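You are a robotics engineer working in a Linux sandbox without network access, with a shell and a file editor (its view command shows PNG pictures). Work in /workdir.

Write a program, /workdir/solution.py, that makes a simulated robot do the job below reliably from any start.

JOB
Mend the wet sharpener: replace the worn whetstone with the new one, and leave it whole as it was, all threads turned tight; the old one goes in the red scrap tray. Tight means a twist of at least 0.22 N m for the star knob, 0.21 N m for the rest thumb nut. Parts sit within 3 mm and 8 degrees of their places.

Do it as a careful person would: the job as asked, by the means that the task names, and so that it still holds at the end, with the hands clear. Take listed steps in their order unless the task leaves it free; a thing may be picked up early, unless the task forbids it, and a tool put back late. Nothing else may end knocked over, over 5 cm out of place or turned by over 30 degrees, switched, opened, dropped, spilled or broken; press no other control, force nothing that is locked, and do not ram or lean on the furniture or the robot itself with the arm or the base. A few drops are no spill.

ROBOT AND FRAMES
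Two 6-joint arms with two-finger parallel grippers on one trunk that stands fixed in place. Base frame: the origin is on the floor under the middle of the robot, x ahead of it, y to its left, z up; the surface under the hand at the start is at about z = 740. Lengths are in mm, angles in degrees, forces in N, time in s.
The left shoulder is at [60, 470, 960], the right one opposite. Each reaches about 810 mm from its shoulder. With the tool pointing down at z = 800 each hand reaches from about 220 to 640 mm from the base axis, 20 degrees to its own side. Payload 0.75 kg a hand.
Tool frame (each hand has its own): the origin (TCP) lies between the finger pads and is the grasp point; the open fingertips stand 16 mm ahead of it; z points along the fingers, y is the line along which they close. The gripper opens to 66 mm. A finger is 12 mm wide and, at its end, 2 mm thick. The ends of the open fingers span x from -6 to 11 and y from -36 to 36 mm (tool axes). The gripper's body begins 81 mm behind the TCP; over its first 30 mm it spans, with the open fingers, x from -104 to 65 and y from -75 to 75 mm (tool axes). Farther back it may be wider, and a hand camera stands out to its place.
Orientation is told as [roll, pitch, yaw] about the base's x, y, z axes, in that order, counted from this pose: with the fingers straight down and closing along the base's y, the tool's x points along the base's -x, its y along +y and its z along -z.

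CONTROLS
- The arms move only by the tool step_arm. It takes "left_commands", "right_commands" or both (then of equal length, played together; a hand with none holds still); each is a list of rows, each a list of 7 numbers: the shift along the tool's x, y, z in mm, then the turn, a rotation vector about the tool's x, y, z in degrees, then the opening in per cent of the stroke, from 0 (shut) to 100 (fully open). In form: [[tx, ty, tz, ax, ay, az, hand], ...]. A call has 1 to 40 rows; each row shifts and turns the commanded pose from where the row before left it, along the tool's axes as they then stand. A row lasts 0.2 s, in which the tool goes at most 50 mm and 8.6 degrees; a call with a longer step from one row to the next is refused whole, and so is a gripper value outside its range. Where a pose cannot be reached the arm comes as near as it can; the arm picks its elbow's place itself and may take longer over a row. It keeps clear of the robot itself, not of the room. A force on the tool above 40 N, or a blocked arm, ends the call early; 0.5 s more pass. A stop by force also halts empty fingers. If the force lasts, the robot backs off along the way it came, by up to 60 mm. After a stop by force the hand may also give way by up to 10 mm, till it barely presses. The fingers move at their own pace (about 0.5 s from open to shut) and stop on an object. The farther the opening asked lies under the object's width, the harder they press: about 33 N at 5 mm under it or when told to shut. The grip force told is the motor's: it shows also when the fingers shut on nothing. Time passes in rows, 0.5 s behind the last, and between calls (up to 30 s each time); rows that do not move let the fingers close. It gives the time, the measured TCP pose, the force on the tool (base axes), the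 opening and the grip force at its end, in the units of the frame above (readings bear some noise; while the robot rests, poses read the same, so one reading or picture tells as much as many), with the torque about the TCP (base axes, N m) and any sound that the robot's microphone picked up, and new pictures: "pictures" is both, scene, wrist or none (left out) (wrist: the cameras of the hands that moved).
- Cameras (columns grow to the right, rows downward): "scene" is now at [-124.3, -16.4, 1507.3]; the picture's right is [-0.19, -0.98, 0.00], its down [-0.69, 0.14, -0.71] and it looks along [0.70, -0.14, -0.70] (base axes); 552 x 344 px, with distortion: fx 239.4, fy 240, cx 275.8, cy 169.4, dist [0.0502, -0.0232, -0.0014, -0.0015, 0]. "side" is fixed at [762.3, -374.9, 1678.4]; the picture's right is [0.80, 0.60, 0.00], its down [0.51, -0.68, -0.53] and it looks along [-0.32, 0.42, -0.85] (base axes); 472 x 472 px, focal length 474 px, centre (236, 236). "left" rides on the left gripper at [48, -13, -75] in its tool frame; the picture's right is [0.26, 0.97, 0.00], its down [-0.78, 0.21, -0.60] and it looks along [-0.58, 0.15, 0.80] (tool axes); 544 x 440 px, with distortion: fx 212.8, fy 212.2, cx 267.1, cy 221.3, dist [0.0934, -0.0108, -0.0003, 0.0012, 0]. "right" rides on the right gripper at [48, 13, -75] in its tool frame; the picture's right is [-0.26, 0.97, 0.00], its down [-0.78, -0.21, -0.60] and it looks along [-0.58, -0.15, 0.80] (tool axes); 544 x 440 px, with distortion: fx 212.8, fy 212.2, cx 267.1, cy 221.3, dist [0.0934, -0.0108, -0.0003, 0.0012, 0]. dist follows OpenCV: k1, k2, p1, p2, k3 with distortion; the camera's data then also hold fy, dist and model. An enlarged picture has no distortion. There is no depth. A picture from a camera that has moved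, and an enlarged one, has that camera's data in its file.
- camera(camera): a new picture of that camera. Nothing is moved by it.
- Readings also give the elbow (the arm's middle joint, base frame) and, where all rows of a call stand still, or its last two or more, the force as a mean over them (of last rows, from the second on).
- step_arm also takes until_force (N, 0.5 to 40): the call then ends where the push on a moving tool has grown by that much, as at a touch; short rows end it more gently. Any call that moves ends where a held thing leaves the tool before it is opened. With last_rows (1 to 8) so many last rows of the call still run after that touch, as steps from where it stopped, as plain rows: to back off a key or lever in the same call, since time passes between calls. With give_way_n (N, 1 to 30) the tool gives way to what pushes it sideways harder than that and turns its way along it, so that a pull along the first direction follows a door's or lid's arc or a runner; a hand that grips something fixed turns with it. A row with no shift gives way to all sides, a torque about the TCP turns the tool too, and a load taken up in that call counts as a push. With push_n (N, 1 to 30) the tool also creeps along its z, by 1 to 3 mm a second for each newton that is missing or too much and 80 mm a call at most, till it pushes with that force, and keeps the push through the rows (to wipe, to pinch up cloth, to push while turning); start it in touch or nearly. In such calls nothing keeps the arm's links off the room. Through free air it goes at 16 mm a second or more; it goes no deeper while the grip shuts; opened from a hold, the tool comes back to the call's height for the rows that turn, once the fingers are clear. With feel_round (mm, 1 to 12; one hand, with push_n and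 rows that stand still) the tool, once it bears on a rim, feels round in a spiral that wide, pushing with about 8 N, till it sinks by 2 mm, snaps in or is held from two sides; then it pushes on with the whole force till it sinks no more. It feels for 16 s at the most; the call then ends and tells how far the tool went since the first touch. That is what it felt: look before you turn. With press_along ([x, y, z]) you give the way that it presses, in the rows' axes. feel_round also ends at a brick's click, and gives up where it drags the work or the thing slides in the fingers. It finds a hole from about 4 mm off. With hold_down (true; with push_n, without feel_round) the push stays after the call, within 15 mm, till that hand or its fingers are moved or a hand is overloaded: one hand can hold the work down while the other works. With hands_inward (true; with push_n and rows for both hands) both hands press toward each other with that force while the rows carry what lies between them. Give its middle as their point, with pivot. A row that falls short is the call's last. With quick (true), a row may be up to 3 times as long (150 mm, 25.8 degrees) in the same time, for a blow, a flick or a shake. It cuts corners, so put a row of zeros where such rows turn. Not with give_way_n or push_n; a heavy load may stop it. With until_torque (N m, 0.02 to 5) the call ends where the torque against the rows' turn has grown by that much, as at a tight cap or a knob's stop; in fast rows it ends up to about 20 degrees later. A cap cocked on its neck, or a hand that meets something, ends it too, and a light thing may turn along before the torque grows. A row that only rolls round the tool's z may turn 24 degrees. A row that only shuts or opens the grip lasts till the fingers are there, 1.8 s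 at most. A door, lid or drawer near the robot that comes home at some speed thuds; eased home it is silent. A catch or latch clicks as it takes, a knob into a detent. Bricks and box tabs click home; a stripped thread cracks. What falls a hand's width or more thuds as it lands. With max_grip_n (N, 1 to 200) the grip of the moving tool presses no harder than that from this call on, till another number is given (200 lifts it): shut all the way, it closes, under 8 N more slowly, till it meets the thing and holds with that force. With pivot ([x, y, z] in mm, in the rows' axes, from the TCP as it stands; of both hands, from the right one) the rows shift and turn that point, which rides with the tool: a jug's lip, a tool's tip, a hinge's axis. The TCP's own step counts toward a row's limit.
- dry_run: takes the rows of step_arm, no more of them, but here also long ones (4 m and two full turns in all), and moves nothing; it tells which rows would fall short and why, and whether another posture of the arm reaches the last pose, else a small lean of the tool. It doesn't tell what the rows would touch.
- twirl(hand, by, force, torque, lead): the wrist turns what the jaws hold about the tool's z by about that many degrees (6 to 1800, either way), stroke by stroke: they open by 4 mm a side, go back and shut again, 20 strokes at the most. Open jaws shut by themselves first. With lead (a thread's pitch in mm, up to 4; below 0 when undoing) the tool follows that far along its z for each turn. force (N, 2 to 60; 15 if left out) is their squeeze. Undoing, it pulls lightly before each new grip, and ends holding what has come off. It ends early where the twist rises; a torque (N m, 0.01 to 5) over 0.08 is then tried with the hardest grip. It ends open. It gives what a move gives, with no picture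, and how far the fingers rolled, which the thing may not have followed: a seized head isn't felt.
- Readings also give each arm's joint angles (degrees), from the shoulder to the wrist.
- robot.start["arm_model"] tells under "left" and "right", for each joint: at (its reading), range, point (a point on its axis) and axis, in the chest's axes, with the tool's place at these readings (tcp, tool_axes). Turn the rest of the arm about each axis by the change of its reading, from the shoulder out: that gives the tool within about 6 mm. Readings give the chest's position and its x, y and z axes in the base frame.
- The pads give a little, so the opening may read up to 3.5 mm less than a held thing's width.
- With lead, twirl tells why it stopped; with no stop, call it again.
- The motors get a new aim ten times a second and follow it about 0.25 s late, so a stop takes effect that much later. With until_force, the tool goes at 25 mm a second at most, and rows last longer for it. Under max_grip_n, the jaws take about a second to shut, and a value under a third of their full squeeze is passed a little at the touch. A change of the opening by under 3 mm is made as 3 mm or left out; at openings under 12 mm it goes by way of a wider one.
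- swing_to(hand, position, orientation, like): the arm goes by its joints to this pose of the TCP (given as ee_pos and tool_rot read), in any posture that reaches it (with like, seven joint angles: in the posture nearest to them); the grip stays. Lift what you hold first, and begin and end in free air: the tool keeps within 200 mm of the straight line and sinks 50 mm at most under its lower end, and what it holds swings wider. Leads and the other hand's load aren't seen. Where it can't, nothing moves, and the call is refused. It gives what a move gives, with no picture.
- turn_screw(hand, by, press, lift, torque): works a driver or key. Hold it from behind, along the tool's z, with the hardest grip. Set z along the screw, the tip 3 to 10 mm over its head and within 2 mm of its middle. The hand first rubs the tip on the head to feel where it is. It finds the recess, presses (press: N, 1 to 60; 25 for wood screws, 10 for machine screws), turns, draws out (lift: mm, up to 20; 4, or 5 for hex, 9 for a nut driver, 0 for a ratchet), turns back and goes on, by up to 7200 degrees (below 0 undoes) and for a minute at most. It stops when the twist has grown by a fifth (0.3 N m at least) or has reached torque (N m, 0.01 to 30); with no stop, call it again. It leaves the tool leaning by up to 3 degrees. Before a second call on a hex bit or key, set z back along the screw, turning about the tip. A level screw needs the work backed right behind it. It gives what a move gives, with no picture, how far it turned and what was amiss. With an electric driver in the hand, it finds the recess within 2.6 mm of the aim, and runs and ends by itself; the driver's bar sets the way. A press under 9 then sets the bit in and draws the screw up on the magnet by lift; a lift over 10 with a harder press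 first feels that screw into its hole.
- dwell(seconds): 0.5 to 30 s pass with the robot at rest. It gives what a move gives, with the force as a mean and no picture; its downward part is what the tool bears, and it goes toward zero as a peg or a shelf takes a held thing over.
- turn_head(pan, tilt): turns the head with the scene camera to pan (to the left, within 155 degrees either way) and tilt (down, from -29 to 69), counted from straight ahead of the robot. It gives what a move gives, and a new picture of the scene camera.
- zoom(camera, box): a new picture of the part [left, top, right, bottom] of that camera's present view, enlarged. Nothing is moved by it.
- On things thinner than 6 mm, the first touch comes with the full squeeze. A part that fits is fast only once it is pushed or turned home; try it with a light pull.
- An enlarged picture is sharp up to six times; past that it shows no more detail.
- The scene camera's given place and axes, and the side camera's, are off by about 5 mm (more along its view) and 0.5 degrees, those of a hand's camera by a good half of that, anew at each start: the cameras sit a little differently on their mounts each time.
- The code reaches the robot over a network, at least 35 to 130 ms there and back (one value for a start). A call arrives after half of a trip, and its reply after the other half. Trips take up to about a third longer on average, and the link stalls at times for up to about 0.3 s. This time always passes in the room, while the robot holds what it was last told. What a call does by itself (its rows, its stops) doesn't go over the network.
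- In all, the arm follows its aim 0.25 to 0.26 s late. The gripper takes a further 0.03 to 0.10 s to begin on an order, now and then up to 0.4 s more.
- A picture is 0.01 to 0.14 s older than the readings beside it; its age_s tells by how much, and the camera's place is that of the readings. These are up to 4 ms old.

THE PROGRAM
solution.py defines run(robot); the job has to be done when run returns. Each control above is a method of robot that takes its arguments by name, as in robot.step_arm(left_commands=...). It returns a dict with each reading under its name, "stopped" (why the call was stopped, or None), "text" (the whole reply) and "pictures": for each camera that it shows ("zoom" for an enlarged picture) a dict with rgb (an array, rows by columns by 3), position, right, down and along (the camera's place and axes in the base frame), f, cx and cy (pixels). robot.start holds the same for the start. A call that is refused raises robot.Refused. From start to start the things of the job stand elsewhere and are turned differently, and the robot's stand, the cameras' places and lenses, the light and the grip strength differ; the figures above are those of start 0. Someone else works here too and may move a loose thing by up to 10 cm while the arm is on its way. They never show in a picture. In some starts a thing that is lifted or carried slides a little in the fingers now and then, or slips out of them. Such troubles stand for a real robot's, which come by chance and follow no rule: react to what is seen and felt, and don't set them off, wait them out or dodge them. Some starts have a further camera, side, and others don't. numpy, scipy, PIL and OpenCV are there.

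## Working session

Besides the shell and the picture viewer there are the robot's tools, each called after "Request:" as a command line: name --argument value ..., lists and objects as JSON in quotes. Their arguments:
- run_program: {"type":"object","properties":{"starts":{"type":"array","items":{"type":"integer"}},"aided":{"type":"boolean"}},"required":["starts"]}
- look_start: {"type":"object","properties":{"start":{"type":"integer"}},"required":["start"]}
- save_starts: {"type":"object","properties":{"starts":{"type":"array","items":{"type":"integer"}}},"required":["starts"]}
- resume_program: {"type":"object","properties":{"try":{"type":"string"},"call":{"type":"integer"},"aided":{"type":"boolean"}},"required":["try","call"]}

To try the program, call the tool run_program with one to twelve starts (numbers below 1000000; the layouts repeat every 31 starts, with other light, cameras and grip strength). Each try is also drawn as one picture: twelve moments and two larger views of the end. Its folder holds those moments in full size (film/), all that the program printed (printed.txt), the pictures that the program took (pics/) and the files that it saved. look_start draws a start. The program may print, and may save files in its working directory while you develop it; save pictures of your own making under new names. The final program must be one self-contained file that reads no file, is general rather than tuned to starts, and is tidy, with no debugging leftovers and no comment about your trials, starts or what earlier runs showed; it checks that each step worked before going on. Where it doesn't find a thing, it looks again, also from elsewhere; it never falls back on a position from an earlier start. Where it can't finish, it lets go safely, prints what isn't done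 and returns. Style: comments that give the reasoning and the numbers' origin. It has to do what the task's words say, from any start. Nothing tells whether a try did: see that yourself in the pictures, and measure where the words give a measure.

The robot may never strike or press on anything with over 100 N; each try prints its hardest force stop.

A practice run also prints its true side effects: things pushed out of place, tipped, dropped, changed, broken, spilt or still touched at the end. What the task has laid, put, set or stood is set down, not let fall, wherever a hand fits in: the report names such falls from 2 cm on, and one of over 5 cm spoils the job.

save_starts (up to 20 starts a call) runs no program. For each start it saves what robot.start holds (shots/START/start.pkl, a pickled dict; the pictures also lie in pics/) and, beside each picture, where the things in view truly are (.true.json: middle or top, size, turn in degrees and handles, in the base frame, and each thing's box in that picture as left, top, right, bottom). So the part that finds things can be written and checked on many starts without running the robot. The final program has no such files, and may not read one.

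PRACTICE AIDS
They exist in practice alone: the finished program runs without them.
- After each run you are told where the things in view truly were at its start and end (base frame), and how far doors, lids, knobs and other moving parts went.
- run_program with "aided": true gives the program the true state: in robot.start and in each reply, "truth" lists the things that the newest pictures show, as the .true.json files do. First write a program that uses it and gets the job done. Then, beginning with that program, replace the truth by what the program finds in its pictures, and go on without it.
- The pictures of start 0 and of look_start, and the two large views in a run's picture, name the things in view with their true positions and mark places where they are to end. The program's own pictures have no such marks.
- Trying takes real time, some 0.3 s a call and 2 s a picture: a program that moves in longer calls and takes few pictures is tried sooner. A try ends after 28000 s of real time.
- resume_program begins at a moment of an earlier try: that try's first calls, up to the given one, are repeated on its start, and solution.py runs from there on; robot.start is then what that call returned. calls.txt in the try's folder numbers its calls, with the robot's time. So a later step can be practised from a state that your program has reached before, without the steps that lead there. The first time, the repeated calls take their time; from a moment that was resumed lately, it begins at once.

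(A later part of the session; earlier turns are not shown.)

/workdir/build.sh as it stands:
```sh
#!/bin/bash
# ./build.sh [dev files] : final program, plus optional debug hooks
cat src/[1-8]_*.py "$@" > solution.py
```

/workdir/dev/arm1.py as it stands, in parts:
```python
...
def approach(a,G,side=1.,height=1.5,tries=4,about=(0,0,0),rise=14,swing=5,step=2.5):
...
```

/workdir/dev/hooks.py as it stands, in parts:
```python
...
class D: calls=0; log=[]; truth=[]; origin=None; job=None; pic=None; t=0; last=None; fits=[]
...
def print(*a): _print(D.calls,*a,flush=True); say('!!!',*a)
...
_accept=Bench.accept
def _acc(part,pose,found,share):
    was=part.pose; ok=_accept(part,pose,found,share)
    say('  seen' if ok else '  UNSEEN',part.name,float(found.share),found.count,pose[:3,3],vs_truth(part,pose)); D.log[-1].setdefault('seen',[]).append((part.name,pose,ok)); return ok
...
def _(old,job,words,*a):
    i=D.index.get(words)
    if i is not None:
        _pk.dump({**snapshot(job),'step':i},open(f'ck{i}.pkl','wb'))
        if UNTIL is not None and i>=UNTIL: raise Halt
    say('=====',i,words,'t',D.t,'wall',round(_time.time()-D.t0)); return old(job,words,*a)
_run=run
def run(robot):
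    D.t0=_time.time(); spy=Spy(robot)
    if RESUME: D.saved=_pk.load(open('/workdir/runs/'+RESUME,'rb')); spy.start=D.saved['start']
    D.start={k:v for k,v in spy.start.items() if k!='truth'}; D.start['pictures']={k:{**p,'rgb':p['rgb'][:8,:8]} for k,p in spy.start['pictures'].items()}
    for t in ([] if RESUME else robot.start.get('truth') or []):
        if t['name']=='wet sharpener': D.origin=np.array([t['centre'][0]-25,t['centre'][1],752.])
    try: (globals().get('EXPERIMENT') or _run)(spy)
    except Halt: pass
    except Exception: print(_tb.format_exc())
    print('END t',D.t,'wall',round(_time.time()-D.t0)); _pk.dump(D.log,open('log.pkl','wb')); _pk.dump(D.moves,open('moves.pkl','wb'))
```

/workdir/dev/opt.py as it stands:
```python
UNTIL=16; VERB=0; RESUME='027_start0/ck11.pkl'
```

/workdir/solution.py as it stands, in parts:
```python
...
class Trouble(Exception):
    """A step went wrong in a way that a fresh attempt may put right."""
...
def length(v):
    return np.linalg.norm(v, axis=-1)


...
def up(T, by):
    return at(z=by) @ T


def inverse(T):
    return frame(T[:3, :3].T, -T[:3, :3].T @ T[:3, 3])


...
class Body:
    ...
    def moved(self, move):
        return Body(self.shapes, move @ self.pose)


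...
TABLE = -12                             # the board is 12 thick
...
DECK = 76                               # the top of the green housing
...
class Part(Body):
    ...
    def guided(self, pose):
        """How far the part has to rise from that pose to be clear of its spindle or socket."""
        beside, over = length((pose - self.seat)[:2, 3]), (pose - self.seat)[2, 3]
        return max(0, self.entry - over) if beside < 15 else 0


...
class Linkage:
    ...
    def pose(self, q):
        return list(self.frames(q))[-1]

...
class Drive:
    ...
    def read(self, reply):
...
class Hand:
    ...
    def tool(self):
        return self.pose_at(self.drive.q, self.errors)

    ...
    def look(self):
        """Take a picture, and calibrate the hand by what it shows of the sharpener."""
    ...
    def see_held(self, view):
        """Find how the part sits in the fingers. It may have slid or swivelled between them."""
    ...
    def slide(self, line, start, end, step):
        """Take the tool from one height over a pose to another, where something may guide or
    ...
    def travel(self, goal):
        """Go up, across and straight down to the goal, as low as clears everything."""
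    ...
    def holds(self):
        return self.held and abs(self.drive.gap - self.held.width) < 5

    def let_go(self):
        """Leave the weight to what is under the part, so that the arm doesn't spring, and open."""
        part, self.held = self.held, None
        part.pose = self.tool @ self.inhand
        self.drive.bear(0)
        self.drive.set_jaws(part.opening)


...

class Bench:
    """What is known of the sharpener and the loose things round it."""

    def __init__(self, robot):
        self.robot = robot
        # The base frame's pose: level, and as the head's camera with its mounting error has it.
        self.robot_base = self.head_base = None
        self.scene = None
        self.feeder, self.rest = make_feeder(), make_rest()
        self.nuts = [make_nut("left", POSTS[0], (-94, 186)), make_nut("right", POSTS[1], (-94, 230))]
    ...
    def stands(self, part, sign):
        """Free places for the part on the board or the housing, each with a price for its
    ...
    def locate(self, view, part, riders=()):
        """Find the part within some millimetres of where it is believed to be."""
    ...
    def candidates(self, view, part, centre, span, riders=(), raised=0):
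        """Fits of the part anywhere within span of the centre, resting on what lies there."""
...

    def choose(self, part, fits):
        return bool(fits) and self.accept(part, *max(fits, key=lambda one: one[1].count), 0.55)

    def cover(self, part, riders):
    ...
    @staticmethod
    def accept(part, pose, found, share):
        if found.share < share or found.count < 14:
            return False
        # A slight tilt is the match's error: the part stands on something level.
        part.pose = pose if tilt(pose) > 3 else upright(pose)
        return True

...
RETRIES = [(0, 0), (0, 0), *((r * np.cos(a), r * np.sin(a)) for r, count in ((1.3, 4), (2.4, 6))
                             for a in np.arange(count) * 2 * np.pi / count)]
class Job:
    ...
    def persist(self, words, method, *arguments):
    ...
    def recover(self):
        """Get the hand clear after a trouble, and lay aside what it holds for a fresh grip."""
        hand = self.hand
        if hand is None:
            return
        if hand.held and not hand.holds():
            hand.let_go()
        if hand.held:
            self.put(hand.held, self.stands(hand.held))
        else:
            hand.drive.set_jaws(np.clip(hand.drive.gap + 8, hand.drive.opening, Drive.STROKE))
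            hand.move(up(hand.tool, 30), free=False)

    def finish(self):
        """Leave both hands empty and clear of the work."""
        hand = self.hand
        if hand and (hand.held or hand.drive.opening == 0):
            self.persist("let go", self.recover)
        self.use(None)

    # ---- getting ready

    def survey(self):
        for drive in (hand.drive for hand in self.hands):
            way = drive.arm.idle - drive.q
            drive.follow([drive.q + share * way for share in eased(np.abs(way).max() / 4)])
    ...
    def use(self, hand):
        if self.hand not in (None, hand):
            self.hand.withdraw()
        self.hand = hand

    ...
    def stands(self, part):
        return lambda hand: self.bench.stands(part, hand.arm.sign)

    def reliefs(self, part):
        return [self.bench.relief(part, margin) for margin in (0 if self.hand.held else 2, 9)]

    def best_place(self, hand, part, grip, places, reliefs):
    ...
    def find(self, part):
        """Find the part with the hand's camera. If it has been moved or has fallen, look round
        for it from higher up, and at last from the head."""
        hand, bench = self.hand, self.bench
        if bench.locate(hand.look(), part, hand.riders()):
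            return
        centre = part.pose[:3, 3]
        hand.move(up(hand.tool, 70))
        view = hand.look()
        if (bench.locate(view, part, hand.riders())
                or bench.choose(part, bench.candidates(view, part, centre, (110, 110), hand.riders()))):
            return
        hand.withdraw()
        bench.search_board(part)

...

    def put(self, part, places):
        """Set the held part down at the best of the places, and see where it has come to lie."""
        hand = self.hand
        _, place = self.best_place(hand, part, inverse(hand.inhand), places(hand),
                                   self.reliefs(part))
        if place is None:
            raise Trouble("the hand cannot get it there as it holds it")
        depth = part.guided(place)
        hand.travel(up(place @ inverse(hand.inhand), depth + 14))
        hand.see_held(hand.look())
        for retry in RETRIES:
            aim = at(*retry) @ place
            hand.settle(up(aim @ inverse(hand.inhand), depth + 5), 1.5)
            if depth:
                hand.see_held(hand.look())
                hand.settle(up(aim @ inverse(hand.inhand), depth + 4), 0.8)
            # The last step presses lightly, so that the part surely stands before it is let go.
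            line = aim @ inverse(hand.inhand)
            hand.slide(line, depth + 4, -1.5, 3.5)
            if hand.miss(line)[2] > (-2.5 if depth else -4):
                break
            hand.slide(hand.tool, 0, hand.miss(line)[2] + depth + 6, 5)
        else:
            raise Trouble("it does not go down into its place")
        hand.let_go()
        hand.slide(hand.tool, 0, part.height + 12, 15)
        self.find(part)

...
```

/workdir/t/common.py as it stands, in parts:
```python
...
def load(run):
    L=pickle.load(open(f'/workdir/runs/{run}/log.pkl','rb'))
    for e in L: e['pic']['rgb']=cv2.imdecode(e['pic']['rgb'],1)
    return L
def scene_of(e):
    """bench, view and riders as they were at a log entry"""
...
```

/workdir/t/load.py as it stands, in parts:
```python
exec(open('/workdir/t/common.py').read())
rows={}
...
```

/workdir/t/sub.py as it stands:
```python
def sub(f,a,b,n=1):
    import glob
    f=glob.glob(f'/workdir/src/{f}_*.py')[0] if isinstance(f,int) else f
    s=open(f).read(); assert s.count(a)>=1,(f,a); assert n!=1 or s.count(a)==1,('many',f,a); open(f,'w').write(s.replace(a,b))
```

View /workdir/runs/028_start0/film.png

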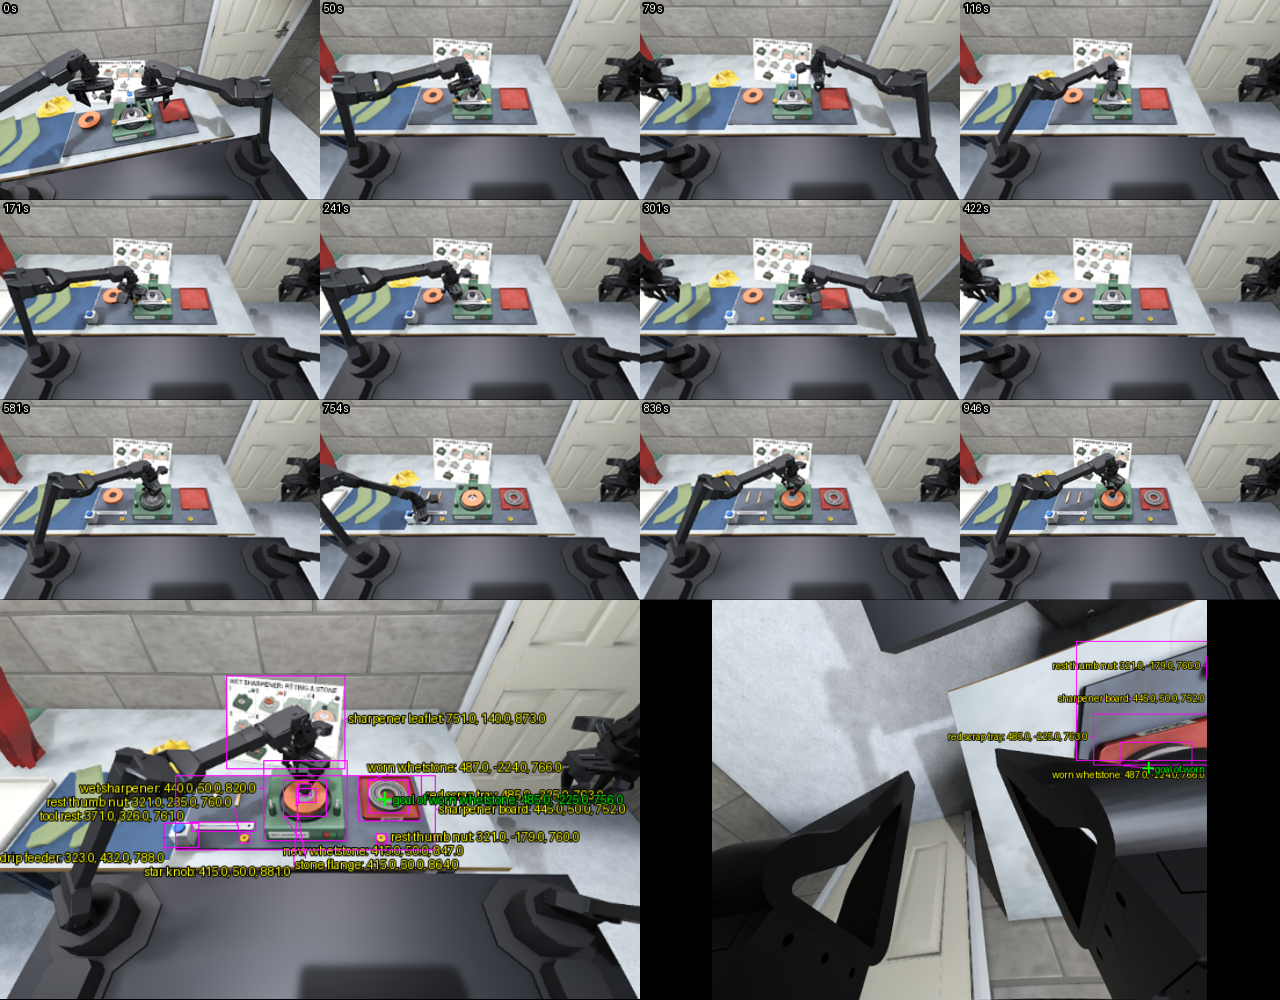

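```bash
cd /workdir && cat > /tmp/e2.py <<'EOF'
import sys; sys.path.insert(0,'/workdir/t')
from sub import sub
sub(8,'''        hand = self.hand
        _, place = self.best_place(hand, part, inverse(hand.inhand), places(hand),
                                   self.reliefs(part))
        if place is None:
            raise Trouble("the hand cannot get it there as it holds it")
        depth = part.guided(place)
        hand.travel(up(place @ inverse(hand.inhand), depth + 14))
        hand.see_held(hand.look())
        for retry in RETRIES:
''','''        hand = self.hand
        place = self.approach(part, places)
        depth = part.guided(place)
        for retry in RETRIES if depth else RETRIES[:2]:
''')
sub(8,'''    def put(self, part, places):
''','''    def approach(self, part, places):
        """Bring the held part over the best of the places, and return that. Over the board it
        stays higher than any loose thing till a look has shown that none has been moved."""
        hand = self.hand
        for _ in range(4):
            _, place = self.best_place(hand, part, inverse(hand.inhand), places(hand),
                                       self.reliefs(part))
            if place is None:
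                break
            height = max(part.guided(place) + 14, 45 - place[2, 3])
            hand.travel(up(place @ inverse(hand.inhand), height))
            view = hand.look()
            hand.see_held(view)
            if place[2, 3] >= DECK or not self.bench.any_moved(view, place, part, hand.riders()):
                return place
        raise Trouble("the hand cannot get it there as it holds it")

    def put(self, part, places):
''')
sub(8,'''        if hand.held and not hand.holds():
            hand.let_go()
        if hand.held:
            self.put(hand.held, self.stands(hand.held))
        else:
''','''        part = hand.held
        if hand.holds():
            # If no stand will do, it goes back where it came from.
            self.put(part, lambda hand: self.stands(part)(hand) + [(99, part.pose)])
        elif part:
            hand.let_go()
            self.find(part)
        else:
''')
sub(8,'''        if hand and (hand.held or hand.drive.opening == 0):
            self.persist("let go", self.recover)
        self.use(None)
''','''        try:
            if hand and (hand.held or hand.drive.opening == 0):
                self.persist("let go", self.recover)
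        except GiveUp:
            if hand.held:       # lower it till something bears it
                hand.slide(hand.tool, 0, TABLE - hand.tool[2, 3], 4)
                hand.let_go()
        self.use(None)
''')
sub(7,'''    def choose(self, part, fits):
        return bool(fits) and self.accept(part, *max(fits, key=lambda one: one[1].count), 0.55)
''','''    def choose(self, part, fits, share=0.55, count=14):
        return bool(fits) and self.accept(part, *max(fits, key=lambda one: one[1].count), share, count)

    def any_moved(self, view, place, held, riders):
        """Whether the tray or the waiting stone, if near the place, is found to have been moved."""
        for thing in (self.tray, self.new):
            centre = thing.pose[:3, 3]
            near = length(centre - place[:3, 3]) < thing.radius + held.radius + MOVED
            if near and thing is not held and not self.locate(view, thing, riders):
                # It may just be out of sight, so only a clear match counts.
                self.choose(thing, self.candidates(view, thing, centre, 2 * [MOVED], riders), 0.7, 50)
            if length(thing.pose[:3, 3] - centre) > 8:
                return True
        return False
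''')
sub(7,'''    def accept(part, pose, found, share):
        if found.share < share or found.count < 14:''','''    def accept(part, pose, found, share, count=14):
        if found.share < share or found.count < count:''')
sub(7,'''class Bench:
''','''MOVED = 110         # someone may move a loose thing by up to 10 cm


class Bench:
''')
sub(8,"centre, (110, 110), hand.riders())","centre, 2 * [MOVED], hand.riders())")
H='/workdir/dev/hooks.py'
sub(H,"""def _acc(part,pose,found,share):
    was=part.pose; ok=_accept(part,pose,found,share)""","""def _acc(part,pose,found,*a):
    was=part.pose; ok=_accept(part,pose,found,*a)""")
sub(H,"print('END t',D.t,'wall',round(_time.time()-D.t0))","print('END t',D.t,'wall',round(_time.time()-D.t0),'cpu',round(_time.process_time()))")
sub(H,"'wall',round(_time.time()-D.t0)); return old(job,words,*a)","'wall',round(_time.time()-D.t0),'cpu',round(_time.process_time())); return old(job,words,*a)")
EOF
python3 /tmp/e2.py && echo "UNTIL=None; VERB=0" > dev/opt.py && ./build.sh dev/hooks.py dev/opt.py && python3 -m pyflakes solution.py 2>/dev/null | head; cat > t/moved.py <<'EOF'
# offline: any_moved on logged looks with a held part low over the board
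exec(open('/workdir/t/common.py').read())
for run in sys.argv[1:]:
  for e in load(run):
    if e.get('held') and e['tool'][2,3]<80:
        b,v,P,riders=scene_of(e); held=P[e['held']]; place=riders[1].pose.copy(); place[2,3]=0
        fits=[]; old=Bench.accept
        def acc(part,pose,found,*a): ok=old(part,pose,found,*a); fits.append((part.name[:4],round(found.share,2),found.count,ok,pose[:3,3].round())); return ok
        b.accept=acc; t0=time.time(); r=b.any_moved(v,place,held,riders); print(run,e['call'],e['held'],r,round(time.time()-t0,1),fits)
EOF
python3 t/moved.py 028_start0 027_start0 027_start2 027_start5 027_start7 | cut -c1-260
```

```text
Traceback (most recent call last):
  File "/workdir/t/moved.py", line 9, in <module>
    b.accept=acc; t0=time.time(); r=b.any_moved(v,place,held,riders); print(run,e['call'],e['held'],r,round(time.time()-t0,1),fits)
                                    ~~~~~~~~~~~^^^^^^^^^^^^^^^^^^^^^
  File "<string>", line 1280, in any_moved
  File "<string>", line 1254, in locate
  File "<string>", line 674, in guided
TypeError: unsupported operand type(s) for -: 'float' and 'NoneType'
```

```bash
cd /workdir && cat > /tmp/e3.py <<'EOF'
import sys; sys.path.insert(0,'/workdir/t')
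from sub import sub
sub(4,'''        beside, over = length((pose - self.seat)[:2, 3]), (pose - self.seat)[2, 3]
        return max(0, self.entry - over) if beside < 15 else 0
''','''        if self.seat is None or length((pose - self.seat)[:2, 3]) > 15:
            return 0
        return max(0, self.entry - (pose - self.seat)[2, 3])
''')
EOF
python3 /tmp/e3.py && python3 t/moved.py 028_start0 027_start0 027_start2 027_start5 027_start7 | cut -c1-260
```

```text
028_start0 369 worn stone False 0.1 [('scra', np.float64(1.0), np.int64(50), True, array([  70., -275.,    1.]))]
027_start0 47 drip feeder False 1.0 [('new ', 0, 0, False, array([ 86., 276.,  11.])), ('new ', 0, 0, False, array([ 89., 275.,   8.])), ('new ', np.float64(0.03), np.int64(2), False, array([  4., 364.,  -0.]))]
027_start0 115 left thumb nut False 0.0 []
027_start0 200 right thumb nut False 7.5 [('scra', 0, 0, False, array([  71., -275.,    1.])), ('scra', 0, 0, False, array([  73., -275.,    1.])), ('scra', 0, 0, False, array([  13., -309.,    0.]))]
027_start0 229 tool rest False 0.0 [('new ', np.float64(0.98), np.int64(59), True, array([ 89., 274.,  10.]))]
027_start0 344 stone flange False 0.9 [('new ', np.float64(0.9), np.int64(9), False, array([ 86., 275.,  12.])), ('new ', np.float64(0.9), np.int64(9), False, array([ 86., 275.,  12.])), ('new ', np.float64(0.15), np.int64(12), False, array([ -2., 212.,   1.])
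027_start2 45 drip feeder False 5.0 [('scra', 0, 0, False, array([  71., -275.,    1.])), ('scra', 0, 0, False, array([  72., -274.,    1.])), ('scra', 0, 0, False, array([ 108., -339.,    0.]))]
027_start2 137 left thumb nut False 0.0 []
027_start2 232 right thumb nut False 6.9 [('scra', 0, 0, False, array([  71., -275.,    1.])), ('scra', 0, 0, False, array([  74., -274.,   -2.])), ('scra', 0, 0, False, array([  16., -309.,    0.]))]
027_start2 263 tool rest False 0.0 [('new ', np.float64(0.83), np.int64(72), True, array([ 90., 275.,  10.]))]
027_start2 390 stone flange False 0.0 [('new ', np.float64(1.0), np.int64(27), True, array([ 86., 274.,  13.]))]
027_start5 47 drip feeder False 3.5 [('scra', np.float64(0.92), np.int64(12), False, array([  70., -277.,   -1.])), ('scra', np.float64(0.93), np.int64(13), False, array([  74., -277.,   -2.])), ('scra', np.float64(0.4), np.int64(17), False, array([ -40., -276
027_start5 139 left thumb nut False 0.0 [('scra', np.float64(1.0), np.int64(38), True, array([  70., -274.,    1.]))]
027_start5 222 right thumb nut False 7.8 [('scra', 0, 0, False, array([  70., -274.,    1.])), ('scra', 0, 0, False, array([  70., -274.,    1.])), ('scra', np.float64(0.07), np.int64(2), False, array([  10., -367.,    0.]))]
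027_start5 249 tool rest False 20.0 [('scra', 0, 0, False, array([  70., -274.,    1.])), ('scra', 0, 0, False, array([  65., -268.,    4.])), ('scra', np.float64(0.35), np.int64(6), False, array([  55., -349.,   -3.]))]
027_start7 70 drip feeder False 0.0 [('new ', np.float64(0.94), np.int64(48), True, array([ 85., 275.,  13.]))]
027_start7 149 left thumb nut False 0.0 []
027_start7 231 right thumb nut False 7.5 [('scra', 0, 0, False, array([  71., -275.,    1.])), ('scra', 0, 0, False, array([  75., -272.,   -2.])), ('scra', 0, 0, False, array([ 105., -275.,    0.]))]
027_start7 259 tool rest False 0.0 [('new ', np.float64(0.95), np.int64(56), True, array([ 88., 274.,  11.]))]
027_start7 370 stone flange False 1.0 [('new ', np.float64(1.0), np.int64(9), False, array([ 85., 276.,  13.])), ('new ', np.float64(1.0), np.int64(9), False, array([ 88., 277.,  13.])), ('new ', np.float64(0.16), np.int64(18), False, array([-24., 185.,   7.])
```

```bash
cd /workdir && ./build.sh dev/hooks.py dev/opt.py; free -m; nproc
```

```text
               total        used        free      shared  buff/cache   available
Mem:            3984         320        3577          13         309        3663
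Swap:              0           0           0
2
```

Request:
run_program --starts '[1,3,4,7,8,9]' --aided true

```text
start 1: the program ran to its end; ended at 944 s after 602 calls; force stops 0; side effects: none; picture: runs/029_start1/film.png
truly, at the start (base frame, mm): new whetstone middle [550.0, 175.0, 774.0], turned -90.0 degrees; stone flange middle [465.0, -100.0, 864.0], turned -90.0 degrees; tool rest middle [418.0, -100.0, 874.0], turned -90.0 degrees; drip feeder middle [557.0, -100.0, 891.0], turned -90.0 degrees; star knob middle [465.0, -100.0, 881.0], turned -90.0 degrees; rest thumb nut middle [418.0, -5.0, 881.0], turned -90.0 degrees; rest thumb nut middle [418.0, -195.0, 881.0], turned -90.0 degrees; worn whetstone middle [465.0, -100.0, 847.0], turned -90.0 degrees; red scrap tray top [535.0, -375.0, 756.0], turned 90.0 degrees; wet sharpener middle [490.0, -100.0, 820.0], turned -90.0 degrees; red scrap tray middle [535.0, -375.0, 763.0], turned -90.0 degrees; sharpener board middle [495.0, -100.0, 752.0], turned -90.0 degrees
truly, at the end (base frame, mm): new whetstone middle [451.0, 99.0, 768.0], turned 35.0 degrees; stone flange middle [372.0, -387.0, 759.0], turned -31.0 degrees; tool rest middle [417.0, -375.0, 761.0], turned -90.0 degrees; drip feeder middle [375.0, -480.0, 788.0], turned 0.0 degrees; star knob middle [567.0, -180.0, 837.0], turned 0.0 degrees; rest thumb nut middle [369.0, 84.0, 760.0], turned 54.0 degrees; rest thumb nut middle [373.0, -326.0, 760.0], turned 60.0 degrees; worn whetstone middle [536.0, -375.0, 766.0], turned -29.0 degrees; red scrap tray top [535.0, -375.0, 756.0], turned 90.0 degrees; green boot sock middle [525.0, 558.0, 743.0], its own corners (two of the hem, then the upper outer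 ends) [[353.0, 603.0, 746.0], [526.0, 472.0, 741.0], [713.0, 566.0, 742.0], [674.0, 636.0, 745.0]], the middle of its top edge [512.0, 570.0, 742.0], 100% lying open; red scrap tray middle [535.0, -375.0, 763.0], turned -90.0 degrees; green boot sock middle [525.0, 686.0, 743.0], its own corners (two of the hem, then the upper outer ends) [[353.0, 731.0, 746.0], [526.0, 600.0, 741.0], [713.0, 694.0, 742.0], [674.0, 764.0, 745.0]], the middle of its top edge [512.0, 698.0, 742.0], 100% lying open
419 Trying to fit the new stone: something holds the hand back.
451 Trying to fit the new stone: stopped in row 6 (left hand): the held thing left the tool; the commanded pose is now the measured one.
476 Trying to fit the new stone: something holds the hand back.
522 Trying to fit the new stone: something holds the hand back.
528 Trying to fit the new stone: something holds the hand back.
601 Giving up: neither hand can bring the new stone to its place. Not done: fit the new stone; fit the stone flange; fit the star knob; tighten the star knob; fit the tool rest; fit the right thumb nut; tighten the right thumb nut; fit the left thumb nut; tighten the left thumb nut; fit the drip feeder.
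602 END t 944.5 wall 1616 cpu 64

start 3: the program ran to its end; ended at 847 s after 498 calls; force stops 0; side effects: none; picture: runs/029_start3/film.png
truly, at the start (base frame, mm): new whetstone middle [500.0, 375.0, 774.0], turned -90.0 degrees; stone flange middle [415.0, 100.0, 864.0], turned -90.0 degrees; tool rest middle [368.0, 100.0, 874.0], turned -90.0 degrees; drip feeder middle [507.0, 100.0, 891.0], turned -90.0 degrees; star knob middle [415.0, 100.0, 881.0], turned -90.0 degrees; rest thumb nut middle [368.0, 195.0, 881.0], turned -90.0 degrees; rest thumb nut middle [368.0, 5.0, 881.0], turned -90.0 degrees; worn whetstone middle [415.0, 100.0, 847.0], turned -90.0 degrees; red scrap tray top [485.0, -175.0, 756.0], turned 90.0 degrees; wet sharpener middle [440.0, 100.0, 820.0], turned -90.0 degrees; sharpener board middle [445.0, 100.0, 752.0], turned -90.0 degrees; red scrap tray middle [485.0, -175.0, 763.0], turned -90.0 degrees
truly, at the end (base frame, mm): new whetstone middle [416.0, 100.0, 847.0], turned -32.0 degrees; stone flange middle [415.0, 99.0, 864.0], turned -104.0 degrees; tool rest middle [372.0, 376.0, 761.0], turned -90.0 degrees; drip feeder middle [303.0, 461.0, 788.0], turned -90.0 degrees; star knob middle [515.0, 182.0, 837.0], turned 143.0 degrees; rest thumb nut middle [322.0, 288.0, 760.0], turned -57.0 degrees; rest thumb nut middle [321.0, 329.0, 760.0], turned -135.0 degrees; worn whetstone middle [487.0, -176.0, 766.0], turned -30.0 degrees; red scrap tray top [485.0, -175.0, 756.0], turned 90.0 degrees; green boot sock middle [475.0, 758.0, 743.0], its own corners (two of the hem, then the upper outer ends) [[303.0, 803.0, 746.0], [476.0, 672.0, 741.0], [663.0, 766.0, 742.0], [624.0, 836.0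, 745.0]], the middle of its top edge [462.0, 770.0, 742.0], 100% lying open
487 Trying to fit the star knob: it is not between the fingers.
495 Trying to fit the star knob: it is not between the fingers.
497 Giving up: neither hand can bring the star knob to its place. Not done: fit the star knob; tighten the star knob; fit the tool rest; fit the right thumb nut; tighten the right thumb nut; fit the left thumb nut; tighten the left thumb nut; fit the drip feeder.
498 END t 847.0 wall 1402 cpu 39

start 4: the program ran to its end; ended at 1429 s after 881 calls; force stops 0; side effects: none; picture: runs/029_start4/film.png
truly, at the start (base frame, mm): new whetstone middle [500.0, 125.0, 774.0], turned -90.0 degrees; stone flange middle [415.0, -150.0, 864.0], turned -90.0 degrees; tool rest middle [368.0, -150.0, 874.0], turned -90.0 degrees; drip feeder middle [507.0, -150.0, 891.0], turned -90.0 degrees; star knob middle [415.0, -150.0, 881.0], turned -90.0 degrees; rest thumb nut middle [368.0, -55.0, 881.0], turned -90.0 degrees; rest thumb nut middle [368.0, -245.0, 881.0], turned -90.0 degrees; worn whetstone middle [415.0, -150.0, 847.0], turned -90.0 degrees; red scrap tray top [485.0, -425.0, 756.0], turned 90.0 degrees; green boot sock middle [475.0, 508.0, 743.0], its own corners (two of the hem, then the upper outer ends) [[303.0, 553.0, 746.0], [476.0, 422.0, 741.0], [663.0, 516.0, 742.0], [624.0, 586.0, 745.0]], the middle of its top edge [462.0, 520.0, 742.0], 100% lying open; wet sharpener middle [440.0, -150.0, 820.0], turned -90.0 degrees; red scrap tray middle [485.0, -425.0, 763.0], turned -90.0 degrees; green boot sock middle [475.0, 636.0, 743.0], its own corners (two of the hem, then the upper outer ends) [[303.0, 681.0, 746.0],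 [476.0, 550.0, 741.0], [663.0, 644.0, 742.0], [624.0, 714.0, 745.0]], the middle of its top edge [462.0, 648.0, 742.0], 100% lying open; sharpener board middle [445.0, -150.0, 752.0], turned -90.0 degrees
truly, at the end (base frame, mm): new whetstone middle [415.0, -149.0, 847.0], turned -59.0 degrees; stone flange middle [415.0, -150.0, 864.0], turned -92.0 degrees; tool rest middle [368.0, -149.0, 874.0], turned -90.0 degrees; drip feeder middle [507.0, -150.0, 891.0], turned -90.0 degrees; star knob middle [415.0, -150.0, 881.0], turned 33.0 degrees; rest thumb nut middle [368.0, -55.0, 881.0], turned -50.0 degrees; rest thumb nut middle [368.0, -245.0, 881.0], turned -133.0 degrees; worn whetstone middle [489.0, -424.0, 766.0], turned -30.0 degrees; red scrap tray top [485.0, -425.0, 756.0], turned 90.0 degrees; green boot sock middle [475.0, 508.0, 743.0], its own corners (two of the hem, then the upper outer ends) [[303.0, 553.0, 746.0], [476.0, 422.0, 741.0], [663.0, 516.0, 742.0], [624.0, 586.0, 745.0]], the middle of its top edge [462.0, 520.0, 742.0], 100% lying open; red scrap tray middle [485.0, -425.0, 763.0], turned -90.0 degrees; green boot sock middle [475.0, 636.0, 743.0], its own corners (two of the hem, then the upper outer ends) [[303.0, 681.0, 746.0], [476.0, 550.0, 741.0], [663.0, 644.0, 742.0], [624.0, 714.0, 745.0]], the middle of its top edge [462.0, 648.0, 742.0], 100% lying open
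881 END t 1429.1 wall 2502 cpu 53

start 7: the program ran to its end; ended at 874 s after 502 calls; force stops 0; side effects: none; picture: runs/029_start7/film.png
truly, at the start (base frame, mm): new whetstone middle [450.0, 325.0, 774.0], turned -90.0 degrees; stone flange middle [365.0, 50.0, 864.0], turned -90.0 degrees; tool rest middle [318.0, 50.0, 874.0], turned -90.0 degrees; drip feeder middle [457.0, 50.0, 891.0], turned -90.0 degrees; star knob middle [365.0, 50.0, 881.0], turned -90.0 degrees; rest thumb nut middle [318.0, 145.0, 881.0], turned -90.0 degrees; rest thumb nut middle [318.0, -45.0, 881.0], turned -90.0 degrees; worn whetstone middle [365.0, 50.0, 847.0], turned -90.0 degrees; red scrap tray top [435.0, -225.0, 756.0], turned 90.0 degrees; wet sharpener middle [390.0, 50.0, 820.0], turned -90.0 degrees; sharpener board middle [395.0, 50.0, 752.0], turned -90.0 degrees; red scrap tray middle [435.0, -225.0, 763.0], turned -90.0 degrees; sharpener leaflet middle [684.0, 86.0, 873.0], turned -86.0 degrees
truly, at the end (base frame, mm): new whetstone middle [366.0, 50.0, 847.0], turned -32.0 degrees; stone flange middle [365.0, 50.0, 864.0], turned -87.0 degrees; tool rest middle [322.0, 325.0, 761.0], turned -90.0 degrees; drip feeder middle [272.0, 431.0, 788.0], turned 180.0 degrees; star knob middle [465.0, 129.0, 837.0], turned -144.0 degrees; rest thumb nut middle [272.0, 234.0, 760.0], turned 104.0 degrees; rest thumb nut middle [272.0, -178.0, 760.0], turned -25.0 degrees; worn whetstone middle [438.0, -224.0, 766.0], turned -30.0 degrees; red scrap tray top [435.0, -225.0, 756.0], turned 90.0 degrees; green boot sock middle [425.0, 708.0, 743.0], its own corners (two of the hem, then the upper outer ends) [[253.0, 753.0,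 746.0], [426.0, 622.0, 741.0], [613.0, 716.0, 742.0], [574.0, 786.0, 745.0]], the middle of its top edge [412.0, 720.0, 742.0], 100% lying open
481 Trying to fit the star knob: it is not between the fingers.
490 Trying to fit the star knob: it is not between the fingers.
499 Trying to fit the star knob: it is not between the fingers.
501 Giving up: neither hand can bring the star knob to its place. Not done: fit the star knob; tighten the star knob; fit the tool rest; fit the right thumb nut; tighten the right thumb nut; fit the left thumb nut; tighten the left thumb nut; fit the drip feeder.
502 END t 874.4 wall 1484 cpu 44

start 8: the program ran to its end; ended at 955 s after 560 calls; force stops 0; side effects: none; picture: runs/029_start8/film.png
truly, at the start (base frame, mm): new whetstone middle [550.0, 225.0, 774.0], turned -90.0 degrees; stone flange middle [465.0, -50.0, 864.0], turned -90.0 degrees; tool rest middle [418.0, -50.0, 874.0], turned -90.0 degrees; drip feeder middle [557.0, -50.0, 891.0], turned -90.0 degrees; star knob middle [465.0, -50.0, 881.0], turned -90.0 degrees; rest thumb nut middle [418.0, 45.0, 881.0], turned -90.0 degrees; rest thumb nut middle [418.0, -145.0, 881.0], turned -90.0 degrees; worn whetstone middle [465.0, -50.0, 847.0], turned -90.0 degrees; red scrap tray top [535.0, -325.0, 756.0], turned 90.0 degrees; red scrap tray middle [535.0, -325.0, 763.0], turned -90.0 degrees; wet sharpener middle [490.0, -50.0, 820.0], turned -90.0 degrees; sharpener board middle [495.0, -50.0, 752.0], turned -90.0 degrees
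truly, at the end (base frame, mm): new whetstone middle [466.0, -50.0, 847.0], turned -45.0 degrees; stone flange middle [465.0, -49.0, 864.0], turned 178.0 degrees; tool rest middle [417.0, -326.0, 761.0], turned -90.0 degrees; drip feeder middle [373.0, -433.0, 788.0], turned 0.0 degrees; star knob middle [566.0, -128.0, 837.0], turned 0.0 degrees; rest thumb nut middle [371.0, 137.0, 760.0], turned 47.0 degrees; rest thumb nut middle [373.0, -277.0, 760.0], turned 61.0 degrees; worn whetstone middle [536.0, -325.0, 766.0], turned -29.0 degrees; red scrap tray top [535.0, -325.0, 756.0], turned 90.0 degrees; green boot sock middle [525.0, 608.0, 743.0], its own corners (two of the hem, then the upper outer ends) [[353.0, 653.0, 746.0], [526.0, 522.0, 741.0], [713.0, 616.0, 742.0], [674.0, 687.0, 745.0]], the middle of its top edge [512.0, 620.0, 742.0], 100% lying open; green boot sock middle [525.0, 736.0, 743.0], its own corners (two of the hem, then the upper outer ends) [[353.0, 781.0, 746.0], [526.0, 650.0, 741.0], [713.0, 744.0, 742.0], [674.0, 815.0, 745.0]], the middle of its top edge [512.0, 748.0, 742.0], 100% lying open
478 Trying to fit the star knob: it does not lie where it was seen.
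496 Trying to fit the star knob: it does not lie where it was seen.
514 Trying to fit the star knob: it does not lie where it was seen.
523 Trying to fit the star knob: it is not between the fingers.
541 Trying to fit the star knob: it does not lie where it was seen.
559 Trying to fit the star knob: it does not lie where it was seen.
559 Giving up: no attempt worked. Not done: fit the star knob; tighten the star knob; fit the tool rest; fit the right thumb nut; tighten the right thumb nut; fit the left thumb nut; tighten the left thumb nut; fit the drip feeder.
560 END t 954.6 wall 1564 cpu 59

start 9: the program ran to its end; ended at 1285 s after 788 calls; force stops 0; side effects: none; picture: runs/029_start9/film.png
truly, at the start (base frame, mm): new whetstone middle [450.0, 175.0, 774.0], turned -90.0 degrees; stone flange middle [365.0, -100.0, 864.0], turned -90.0 degrees; tool rest middle [318.0, -100.0, 874.0], turned -90.0 degrees; drip feeder middle [457.0, -100.0, 891.0], turned -90.0 degrees; star knob middle [365.0, -100.0, 881.0], turned -90.0 degrees; rest thumb nut middle [318.0, -5.0, 881.0], turned -90.0 degrees; rest thumb nut middle [318.0, -195.0, 881.0], turned -90.0 degrees; worn whetstone middle [365.0, -100.0, 847.0], turned -90.0 degrees; red scrap tray top [435.0, -375.0, 756.0], turned 90.0 degrees; wet sharpener middle [390.0, -100.0, 820.0], turned -90.0 degrees; sharpener board middle [395.0, -100.0, 752.0], turned -90.0 degrees; red scrap tray middle [435.0, -375.0, 763.0], turned -90.0 degrees
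truly, at the end (base frame, mm): new whetstone middle [365.0, -99.0, 847.0], turned -31.0 degrees; stone flange middle [365.0, -100.0, 864.0], turned -91.0 degrees; tool rest middle [318.0, -100.0, 874.0], turned -90.0 degrees; drip feeder middle [273.0, -481.0, 788.0], turned 0.0 degrees; star knob middle [365.0, -100.0, 881.0], turned 34.0 degrees; rest thumb nut middle [318.0, -195.0, 888.0], turned 60.0 degrees; rest thumb nut middle [369.0, -153.0, 865.0], turned -160.0 degrees; worn whetstone middle [437.0, -374.0, 766.0], turned -30.0 degrees; red scrap tray top [435.0, -375.0, 756.0], turned 90.0 degrees; green boot sock middle [425.0, 558.0, 743.0], its own corners (two of the hem, then the upper outer ends) [[253.0, 603.0, 746.0], [426.0, 472.0, 741.0], [613.0, 566.0, 742.0], [574.0, 636.0, 745.0]], the middle of its top edge [412.0, 570.0, 742.0], 100% lying open; red scrap tray middle [435.0, -375.0, 763.0], turned -90.0 degrees; green boot sock middle [425.0, 686.0, 743.0], its own corners (two of the hem, then the upper outer ends) [[253.0, 731.0, 746.0], [426.0, 600.0, 741.0], [613.0, 694.0, 742.0], [574.0, 764.0, 745.0]], the middle of its top edge [412.0, 698.0, 742.0], 100% lying open
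727 Trying to fit the right thumb nut: it does not sit in its place.
733 Trying to fit the right thumb nut: it is not on its thread, or the hand cannot stand over it.
739 Trying to fit the right thumb nut: it is not on its thread, or the hand cannot stand over it.
745 Trying to fit the right thumb nut: it is not on its thread, or the hand cannot stand over it.
754 Trying to fit the right thumb nut: it is not on its thread, or the hand cannot stand over it.
787 Trying to fit the right thumb nut: it does not sit in its place.
787 Giving up: no attempt worked. Not done: fit the right thumb nut; tighten the right thumb nut; fit the left thumb nut; tighten the left thumb nut; fit the drip feeder.
788 END t 1284.8 wall 2113 cpu 54
```

```bash
cd /workdir; for s in 3 7; do echo "--- $s"; sed -n '/===== 14/,$p' runs/029_start$s/dbg.txt | cut -c1-200 | head -40; done; echo "--- 8";  sed -n '/===== 14/,$p' runs/029_start8/dbg.txt | cut -c1-200 | head -30
```

```text
--- 3
 480 ===== 14 fit the star knob t 814.6 wall 1364 cpu 38
 482   travel [ 98.  80. 130.] tilt 0 yaw -127 miss [ 0.91 -1.04  1.05  0.06  0.06  0.11] bias [ 0.17 -0.31  0.54 -0.04 -0.05  0.01] play [ 0.03  0.14 -0.01 -0.08 -0.09  0.03]
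 483   look l 0.87 227 innov [ 0.33 -1.21  0.56  0.11 -0.24 -0.05] at [ 99.  83. 117.]
 483   UNSEEN star knob 0.64 29 [99.71 81.68 74.63] err [-0.3 -0.3  0.1] yaw -145.5/233.0 tilt 0.1/0
 483   seen star knob 0.65 28 [98.49 78.85 70.07] err [-1.5 -3.2 -4.4] yaw -144.9/233.0 tilt 0.2/0 BAD
 484   settle 1 tol 1.5 [-0.1  -4.52 -8.78] -> [ 0.17  0.3   0.91  0.07 -0.02  0.15]
 486   slide True 16:(0.8,-0.3,0.6) 4:(0.0,0.2,0.5) rot [ 0.07 -0.04  0.02] F [-0.1, -0.5, 1.3]
 487   look l 0.85 180 innov [-0.16 -0.07  0.61  0.13 -0.04 -0.03] at [98. 79. 84.]
 487   UNSEEN star knob 0.53 31 [98.06 78.88 70.23] err [-1.9 -3.2 -4.3] yaw -144.1/233.0 tilt 0.4/0 BAD
 487   UNSEEN star knob 0.52 29 [97.12 77.35 68.09] err [-2.9 -4.7 -6.4] yaw -146.5/233.0 tilt 0.2/0 BAD
 487 !!! Trying to fit the star knob: it is not between the fingers.
 490   travel [ 97.  77. 125.] tilt 0 yaw -127 miss [-0.27 -0.65 -1.3  -0.19 -0.11  0.06] bias [ 0.16 -0.3   0.5  -0.05  0.02 -0.06] play [ 0.03  0.15  0.01 -0.08 -0.08  0.05]
 491   look l 0.85 223 innov [ 0.05 -0.17 -0.18  0.05 -0.05 -0.  ] at [ 98.  80. 115.]
 491   seen star knob 0.8 35 [98.23 78.95 69.24] err [-1.7 -3.  -5.3] yaw -145.2/233.0 tilt 0.3/0 BAD
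 492   settle 1 tol 1.5 [ 0.29 -0.65 -7.47] -> [ 0.26 -0.64  1.54 -0.01  0.01 -0.13]
 494   slide True 16:(1.0,-0.8,2.4) 4:(0.6,-0.0,1.0) rot [-0.17 -0.34  0.21] F [-0.6, 0.2, 0.4]
 495   look l 0.85 182 innov [ 0.1   0.02  0.79  0.05  0.04 -0.04] at [97. 79. 83.]
 495   UNSEEN star knob 0.53 31 [97.57 78.26 69.15] err [-2.4 -3.8 -5.4] yaw -145.1/233.0 tilt 0.5/0 BAD
 495   UNSEEN star knob 0.57 34 [98.9  81.16 73.09] err [-1.  -0.8 -1.4] yaw -144.9/233.0 tilt 0.9/0
 495 !!! Trying to fit the star knob: it is not between the fingers.
 497 !!! Giving up: neither hand can bring the star knob to its place. Not done: fit the star knob; tighten the star knob; fit the tool rest; fit the right thumb nut; tighten the right thumb nut; fit 
 498   travel [-158.  445.  289.] tilt 3 yaw -3 miss [-1.12 -0.68 -3.16 -0.19  0.51  0.12] bias [ 0.15 -0.36  0.3  -0.06 -0.02 -0.1 ] play [ 0.03  0.14  0.01 -0.08 -0.09  0.07]
 498 !!! END t 847.0 wall 1402 cpu 39
--- 7
 473 ===== 14 fit the star knob t 828.7 wall 1427 cpu 42
 475   travel [ 99.  78. 130.] tilt 0 yaw -126 miss [-0.07  0.1  -0.72 -0.04  0.13 -0.05] bias [-0.04 -0.07  0.22 -0.12 -0.01 -0.05] play [ 0.08  0.06 -0.03 -0.1   0.   -0.04]
 476   look l 0.88 237 innov [ 0.02 -0.39  0.53  0.09  0.02  0.02] at [ 99.  81. 119.]
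 476   UNSEEN star knob 0.69 33 [99.82 79.64 75.14] err [-0.2  0.6  0.6] yaw -144.4/-54.0 tilt 0.1/0
 476   seen star knob 0.74 34 [98.68 76.66 70.5 ] err [-1.3 -2.4 -4. ] yaw -144.3/-54.0 tilt 0.5/0 BAD
 478   settle 2 tol 1.5 [ -0.04  -4.13 -10.48] -> [ 0.67 -0.57  1.82 -0.16 -0.21  0.08]
 480   slide True 16:(-0.7,0.3,0.2) 4:(-1.3,0.5,-1.1) rot [0.18 0.19 0.07] F [-0.2, -0.6, 1.1]
 481   look l 0.87 202 innov [ 0.09  0.12  0.13  0.07  0.06 -0.04] at [100.  76.  86.]
 481   UNSEEN star knob 0.6 37 [98.96 77.83 72.16] err [-1.  -1.2 -2.3] yaw -144.6/-54.0 tilt 0.4/0
 481   UNSEEN star knob 0.6 37 [98.96 77.83 72.16] err [-1.  -1.2 -2.3] yaw -144.6/-54.0 tilt 0.4/0
 481 !!! Trying to fit the star knob: it is not between the fingers.
 485   travel [ 97.  75. 126.] tilt 0 yaw -126 miss [-0.41 -0.31 -0.51 -0.12 -0.02 -0.02] bias [-0.   -0.02  0.21 -0.14  0.17  0.01] play [ 0.08  0.05 -0.02 -0.09  0.04 -0.08]
 486   look l 0.88 231 innov [ 0.1  -0.07 -0.04  0.07 -0.02 -0.  ] at [100.  77. 114.]
 486   seen star knob 0.77 37 [98.7  77.05 70.44] err [-1.3 -1.9 -4.1] yaw -143.7/-54.0 tilt 0.2/0 BAD
 487   settle 1 tol 1.5 [-0.95  0.37 -5.96] -> [-1.06  0.73 -0.56  0.04  0.14  0.33]
 489   slide True 16:(-1.4,1.0,-1.5) 4:(-0.7,0.5,-0.9) rot [ 0.25  0.29 -0.08] F [0.4, 0.3, 0.9]
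 490   look l 0.87 187 innov [-0.16 -0.04  0.01  0.04  0.07 -0.05] at [100.  76.  86.]
 490   UNSEEN star knob 0.59 37 [99.29 78.55 73.14] err [-0.7 -0.4 -1.4] yaw -144.0/-54.0 tilt 0.6/0
 490   UNSEEN star knob 0.59 38 [99.38 78.82 73.46] err [-0.6 -0.1 -1. ] yaw -144.0/-54.0 tilt 0.6/0
 490 !!! Trying to fit the star knob: it is not between the fingers.
 494   travel [ 98.  75. 126.] tilt 0 yaw -126 miss [-0.31  0.81 -1.53  0.44  0.19 -0.08] bias [-0.   -0.05  0.19 -0.13  0.11 -0.05] play [ 0.08  0.05 -0.02 -0.11  0.03 -0.05]
 495   look l 0.88 236 innov [ 0.13 -0.07 -0.23  0.01  0.03  0.  ] at [ 99.  76. 114.]
 495   seen star knob 0.77 37 [98.74 76.55 69.71] err [-1.2 -2.5 -4.8] yaw -143.7/-54.0 tilt 0.2/0 BAD
 496   settle 1 tol 1.5 [ 0.04  0.06 -6.52] -> [-0.32  0.28 -0.22  0.29  0.01 -0.09]
 498   slide True 16:(0.1,0.3,0.8) 4:(-0.5,0.7,-0.1) rot [ 0.13 -0.19 -0.07] F [-0.1, 0.0, 1.2]
 499   look l 0.86 201 innov [0.15 0.02 0.21 0.01 0.02 0.  ] at [99. 76. 85.]
 499   UNSEEN star knob 0.6 39 [99.16 78.35 72.91] err [-0.8 -0.6 -1.6] yaw -143.9/-54.0 tilt 0.5/0
 499   UNSEEN star knob 0.62 40 [99.21 78.56 73.13] err [-0.7 -0.4 -1.4] yaw -144.0/-54.0 tilt 0.5/0
 499 !!! Trying to fit the star knob: it is not between the fingers.
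 501 !!! Giving up: neither hand can bring the star knob to its place. Not done: fit the star knob; tighten the star knob; fit the tool rest; fit the right thumb nut; tighten the right thumb nut; fit 
 502   travel [-104.  490.  288.] tilt 2 yaw 0 miss [0.51 0.1  0.54 0.21 0.26 0.09] bias [-0.15 -0.14  0.32 -0.02  0.04 -0.21] play [ 0.07  0.04 -0.03 -0.11  0.04 -0.03]
 502 !!! END t 874.4 wall 1484 cpu 44
--- 8
 461 ===== 14 fit the star knob t 800.2 wall 1352 cpu 52
 463   travel [102. -78. 129.] tilt 12 yaw 54 miss [ 0.2  -0.46 -1.25 -0.06  0.19 -0.16] bias [-0.1  -0.09  0.4   0.05 -0.01  0.21] play [-0.01  0.04  0.1  -0.12 -0.07 -0.01]
 464   look r 0.74 104 innov [ 0.63 -1.08  0.45  0.52 -0.29  0.31] at [101. -77. 117.]
 464   UNSEEN star knob 0.46 21 [101.49 -78.75  73.58] err [ 0.6 -0.8 -0.9] yaw 3.3/90.0 tilt 0.6/0
 464   UNSEEN star knob 0.43 21 [ 97.51 -83.99  78.25] err [-3.4 -6.1  3.8] yaw -14.0/90.0 tilt 0.9/0 BAD
 466   look r 0.81 132 innov [-0.54 -1.15 -1.34  0.3   0.02  0.56] at [102. -77. 188.]
 466   seen star knob 0.74 23 [101.24 -78.81  73.74] err [ 0.2 -0.8 -0.8] yaw -0.0/90.0 tilt 0.2/0
 467   travel [101. -79. 129.] tilt 12 yaw 54 miss [ 0.55  0.66  0.31  0.04  0.25 -0.03] bias [-0.09 -0.17  0.46 -0.03 -0.19  0.25] play [-0.01  0.06  0.08 -0.11 -0.09 -0.03]
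 468   look r 0.77 106 innov [ 0.78 -0.27 -0.1   0.72 -0.22  0.23] at [ 99. -80. 116.]
 468   UNSEEN star knob 0.55 26 [101.46 -78.88  74.26] err [ 0.4 -0.9 -0.2] yaw 0.8/90.0 tilt 0.3/0
 468   UNSEEN star knob 0.35 17 [ 96.51 -83.72  70.74] err [-4.5 -5.8 -3.8] yaw -18.6/90.0 tilt 0.2/0 BAD
 470   look r 0.77 126 innov [ 0.07 -1.48 -0.08  0.29  0.1   0.59] at [100. -80. 188.]
 470   seen star knob 0.77 24 [101.21 -78.96  74.87] err [ 0.2 -1.   0.4] yaw -0.1/90.0 tilt 0.1/0
 471   travel [101. -79. 130.] tilt 12 yaw 54 miss [-0.13  0.2   0.73 -0.07  0.02  0.08] bias [-0.1  -0.13  0.41 -0.03 -0.03  0.27] play [-0.01  0.08  0.06 -0.11 -0.12 -0.03]
 472   look r 0.75 103 innov [ 1.02 -0.03 -0.32  0.72 -0.08  0.21] at [101. -80. 116.]
 472   UNSEEN star knob 0.54 26 [101.37 -78.95  74.48] err [ 0.3 -1.  -0. ] yaw 0.5/90.0 tilt 0.3/0
 472   UNSEEN star knob 0.54 26 [101.37 -78.95  74.48] err [ 0.3 -1.  -0. ] yaw 0.5/90.0 tilt 0.3/0
 474   look r 0.81 124 innov [ 0.24 -0.45 -1.36  0.42 -0.1   0.43] at [101. -81. 186.]
 474   seen star knob 0.77 24 [100.93 -79.27  75.47] err [-0.1 -1.3  1. ] yaw -0.4/90.0 tilt 0.1/0
 475   travel [101. -80. 131.] tilt 12 yaw 54 miss [ 1.07  1.31  3.01  0.37 -0.39 -0.03] bias [-0.1  -0.14  0.44 -0.06 -0.05  0.26] play [-0.01  0.06  0.05 -0.11 -0.1  -0.03]
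 476   look r 0.73 101 innov [ 0.66  0.34 -0.53  0.72 -0.01  0.17] at [100. -81. 116.]
 476   UNSEEN star knob 0.53 25 [101.14 -79.    74.58] err [ 0.1 -1.   0.1] yaw 0.5/90.0 tilt 0.2/0
 476   UNSEEN star knob 0.33 15 [ 96.88 -84.8   70.26] err [-4.1 -6.8 -4.2] yaw -11.8/90.0 tilt 0.2/0 BAD
 478   look r 0.75 117 innov [ 0.02 -1.03 -0.49  0.33 -0.08  0.29] at [100. -82. 187.]
 478   seen star knob 0.74 23 [100.61 -79.6   76.2 ] err [-0.4 -1.6  1.7] yaw -0.7/90.0 tilt 0.1/0
 478 !!! Trying to fit the star knob: it does not lie where it was seen.
 481   travel [100. -80. 132.] tilt 12 yaw 53 miss [-0.09 -0.19 -1.66 -0.18  0.16 -0.12] bias [-0.1  -0.2   0.46 -0.08 -0.09  0.24] play [-0.01  0.07  0.05 -0.12 -0.11 -0.06]
 482   look r 0.74 102 innov [ 0.19 -0.36  0.15  0.45 -0.03  0.18] at [100. -79. 123.]
 482   UNSEEN star knob 0.51 23 [100.74 -79.5   75.25] err [-0.3 -1.5  0.8] yaw 0.4/90.0 tilt 0.4/0
 482   UNSEEN star knob 0.54 26 [ 97.57 -82.59  80.03] err [-3.6 -4.5  5.5] yaw 2.1/90.0 tilt 0.9/0 BAD
```

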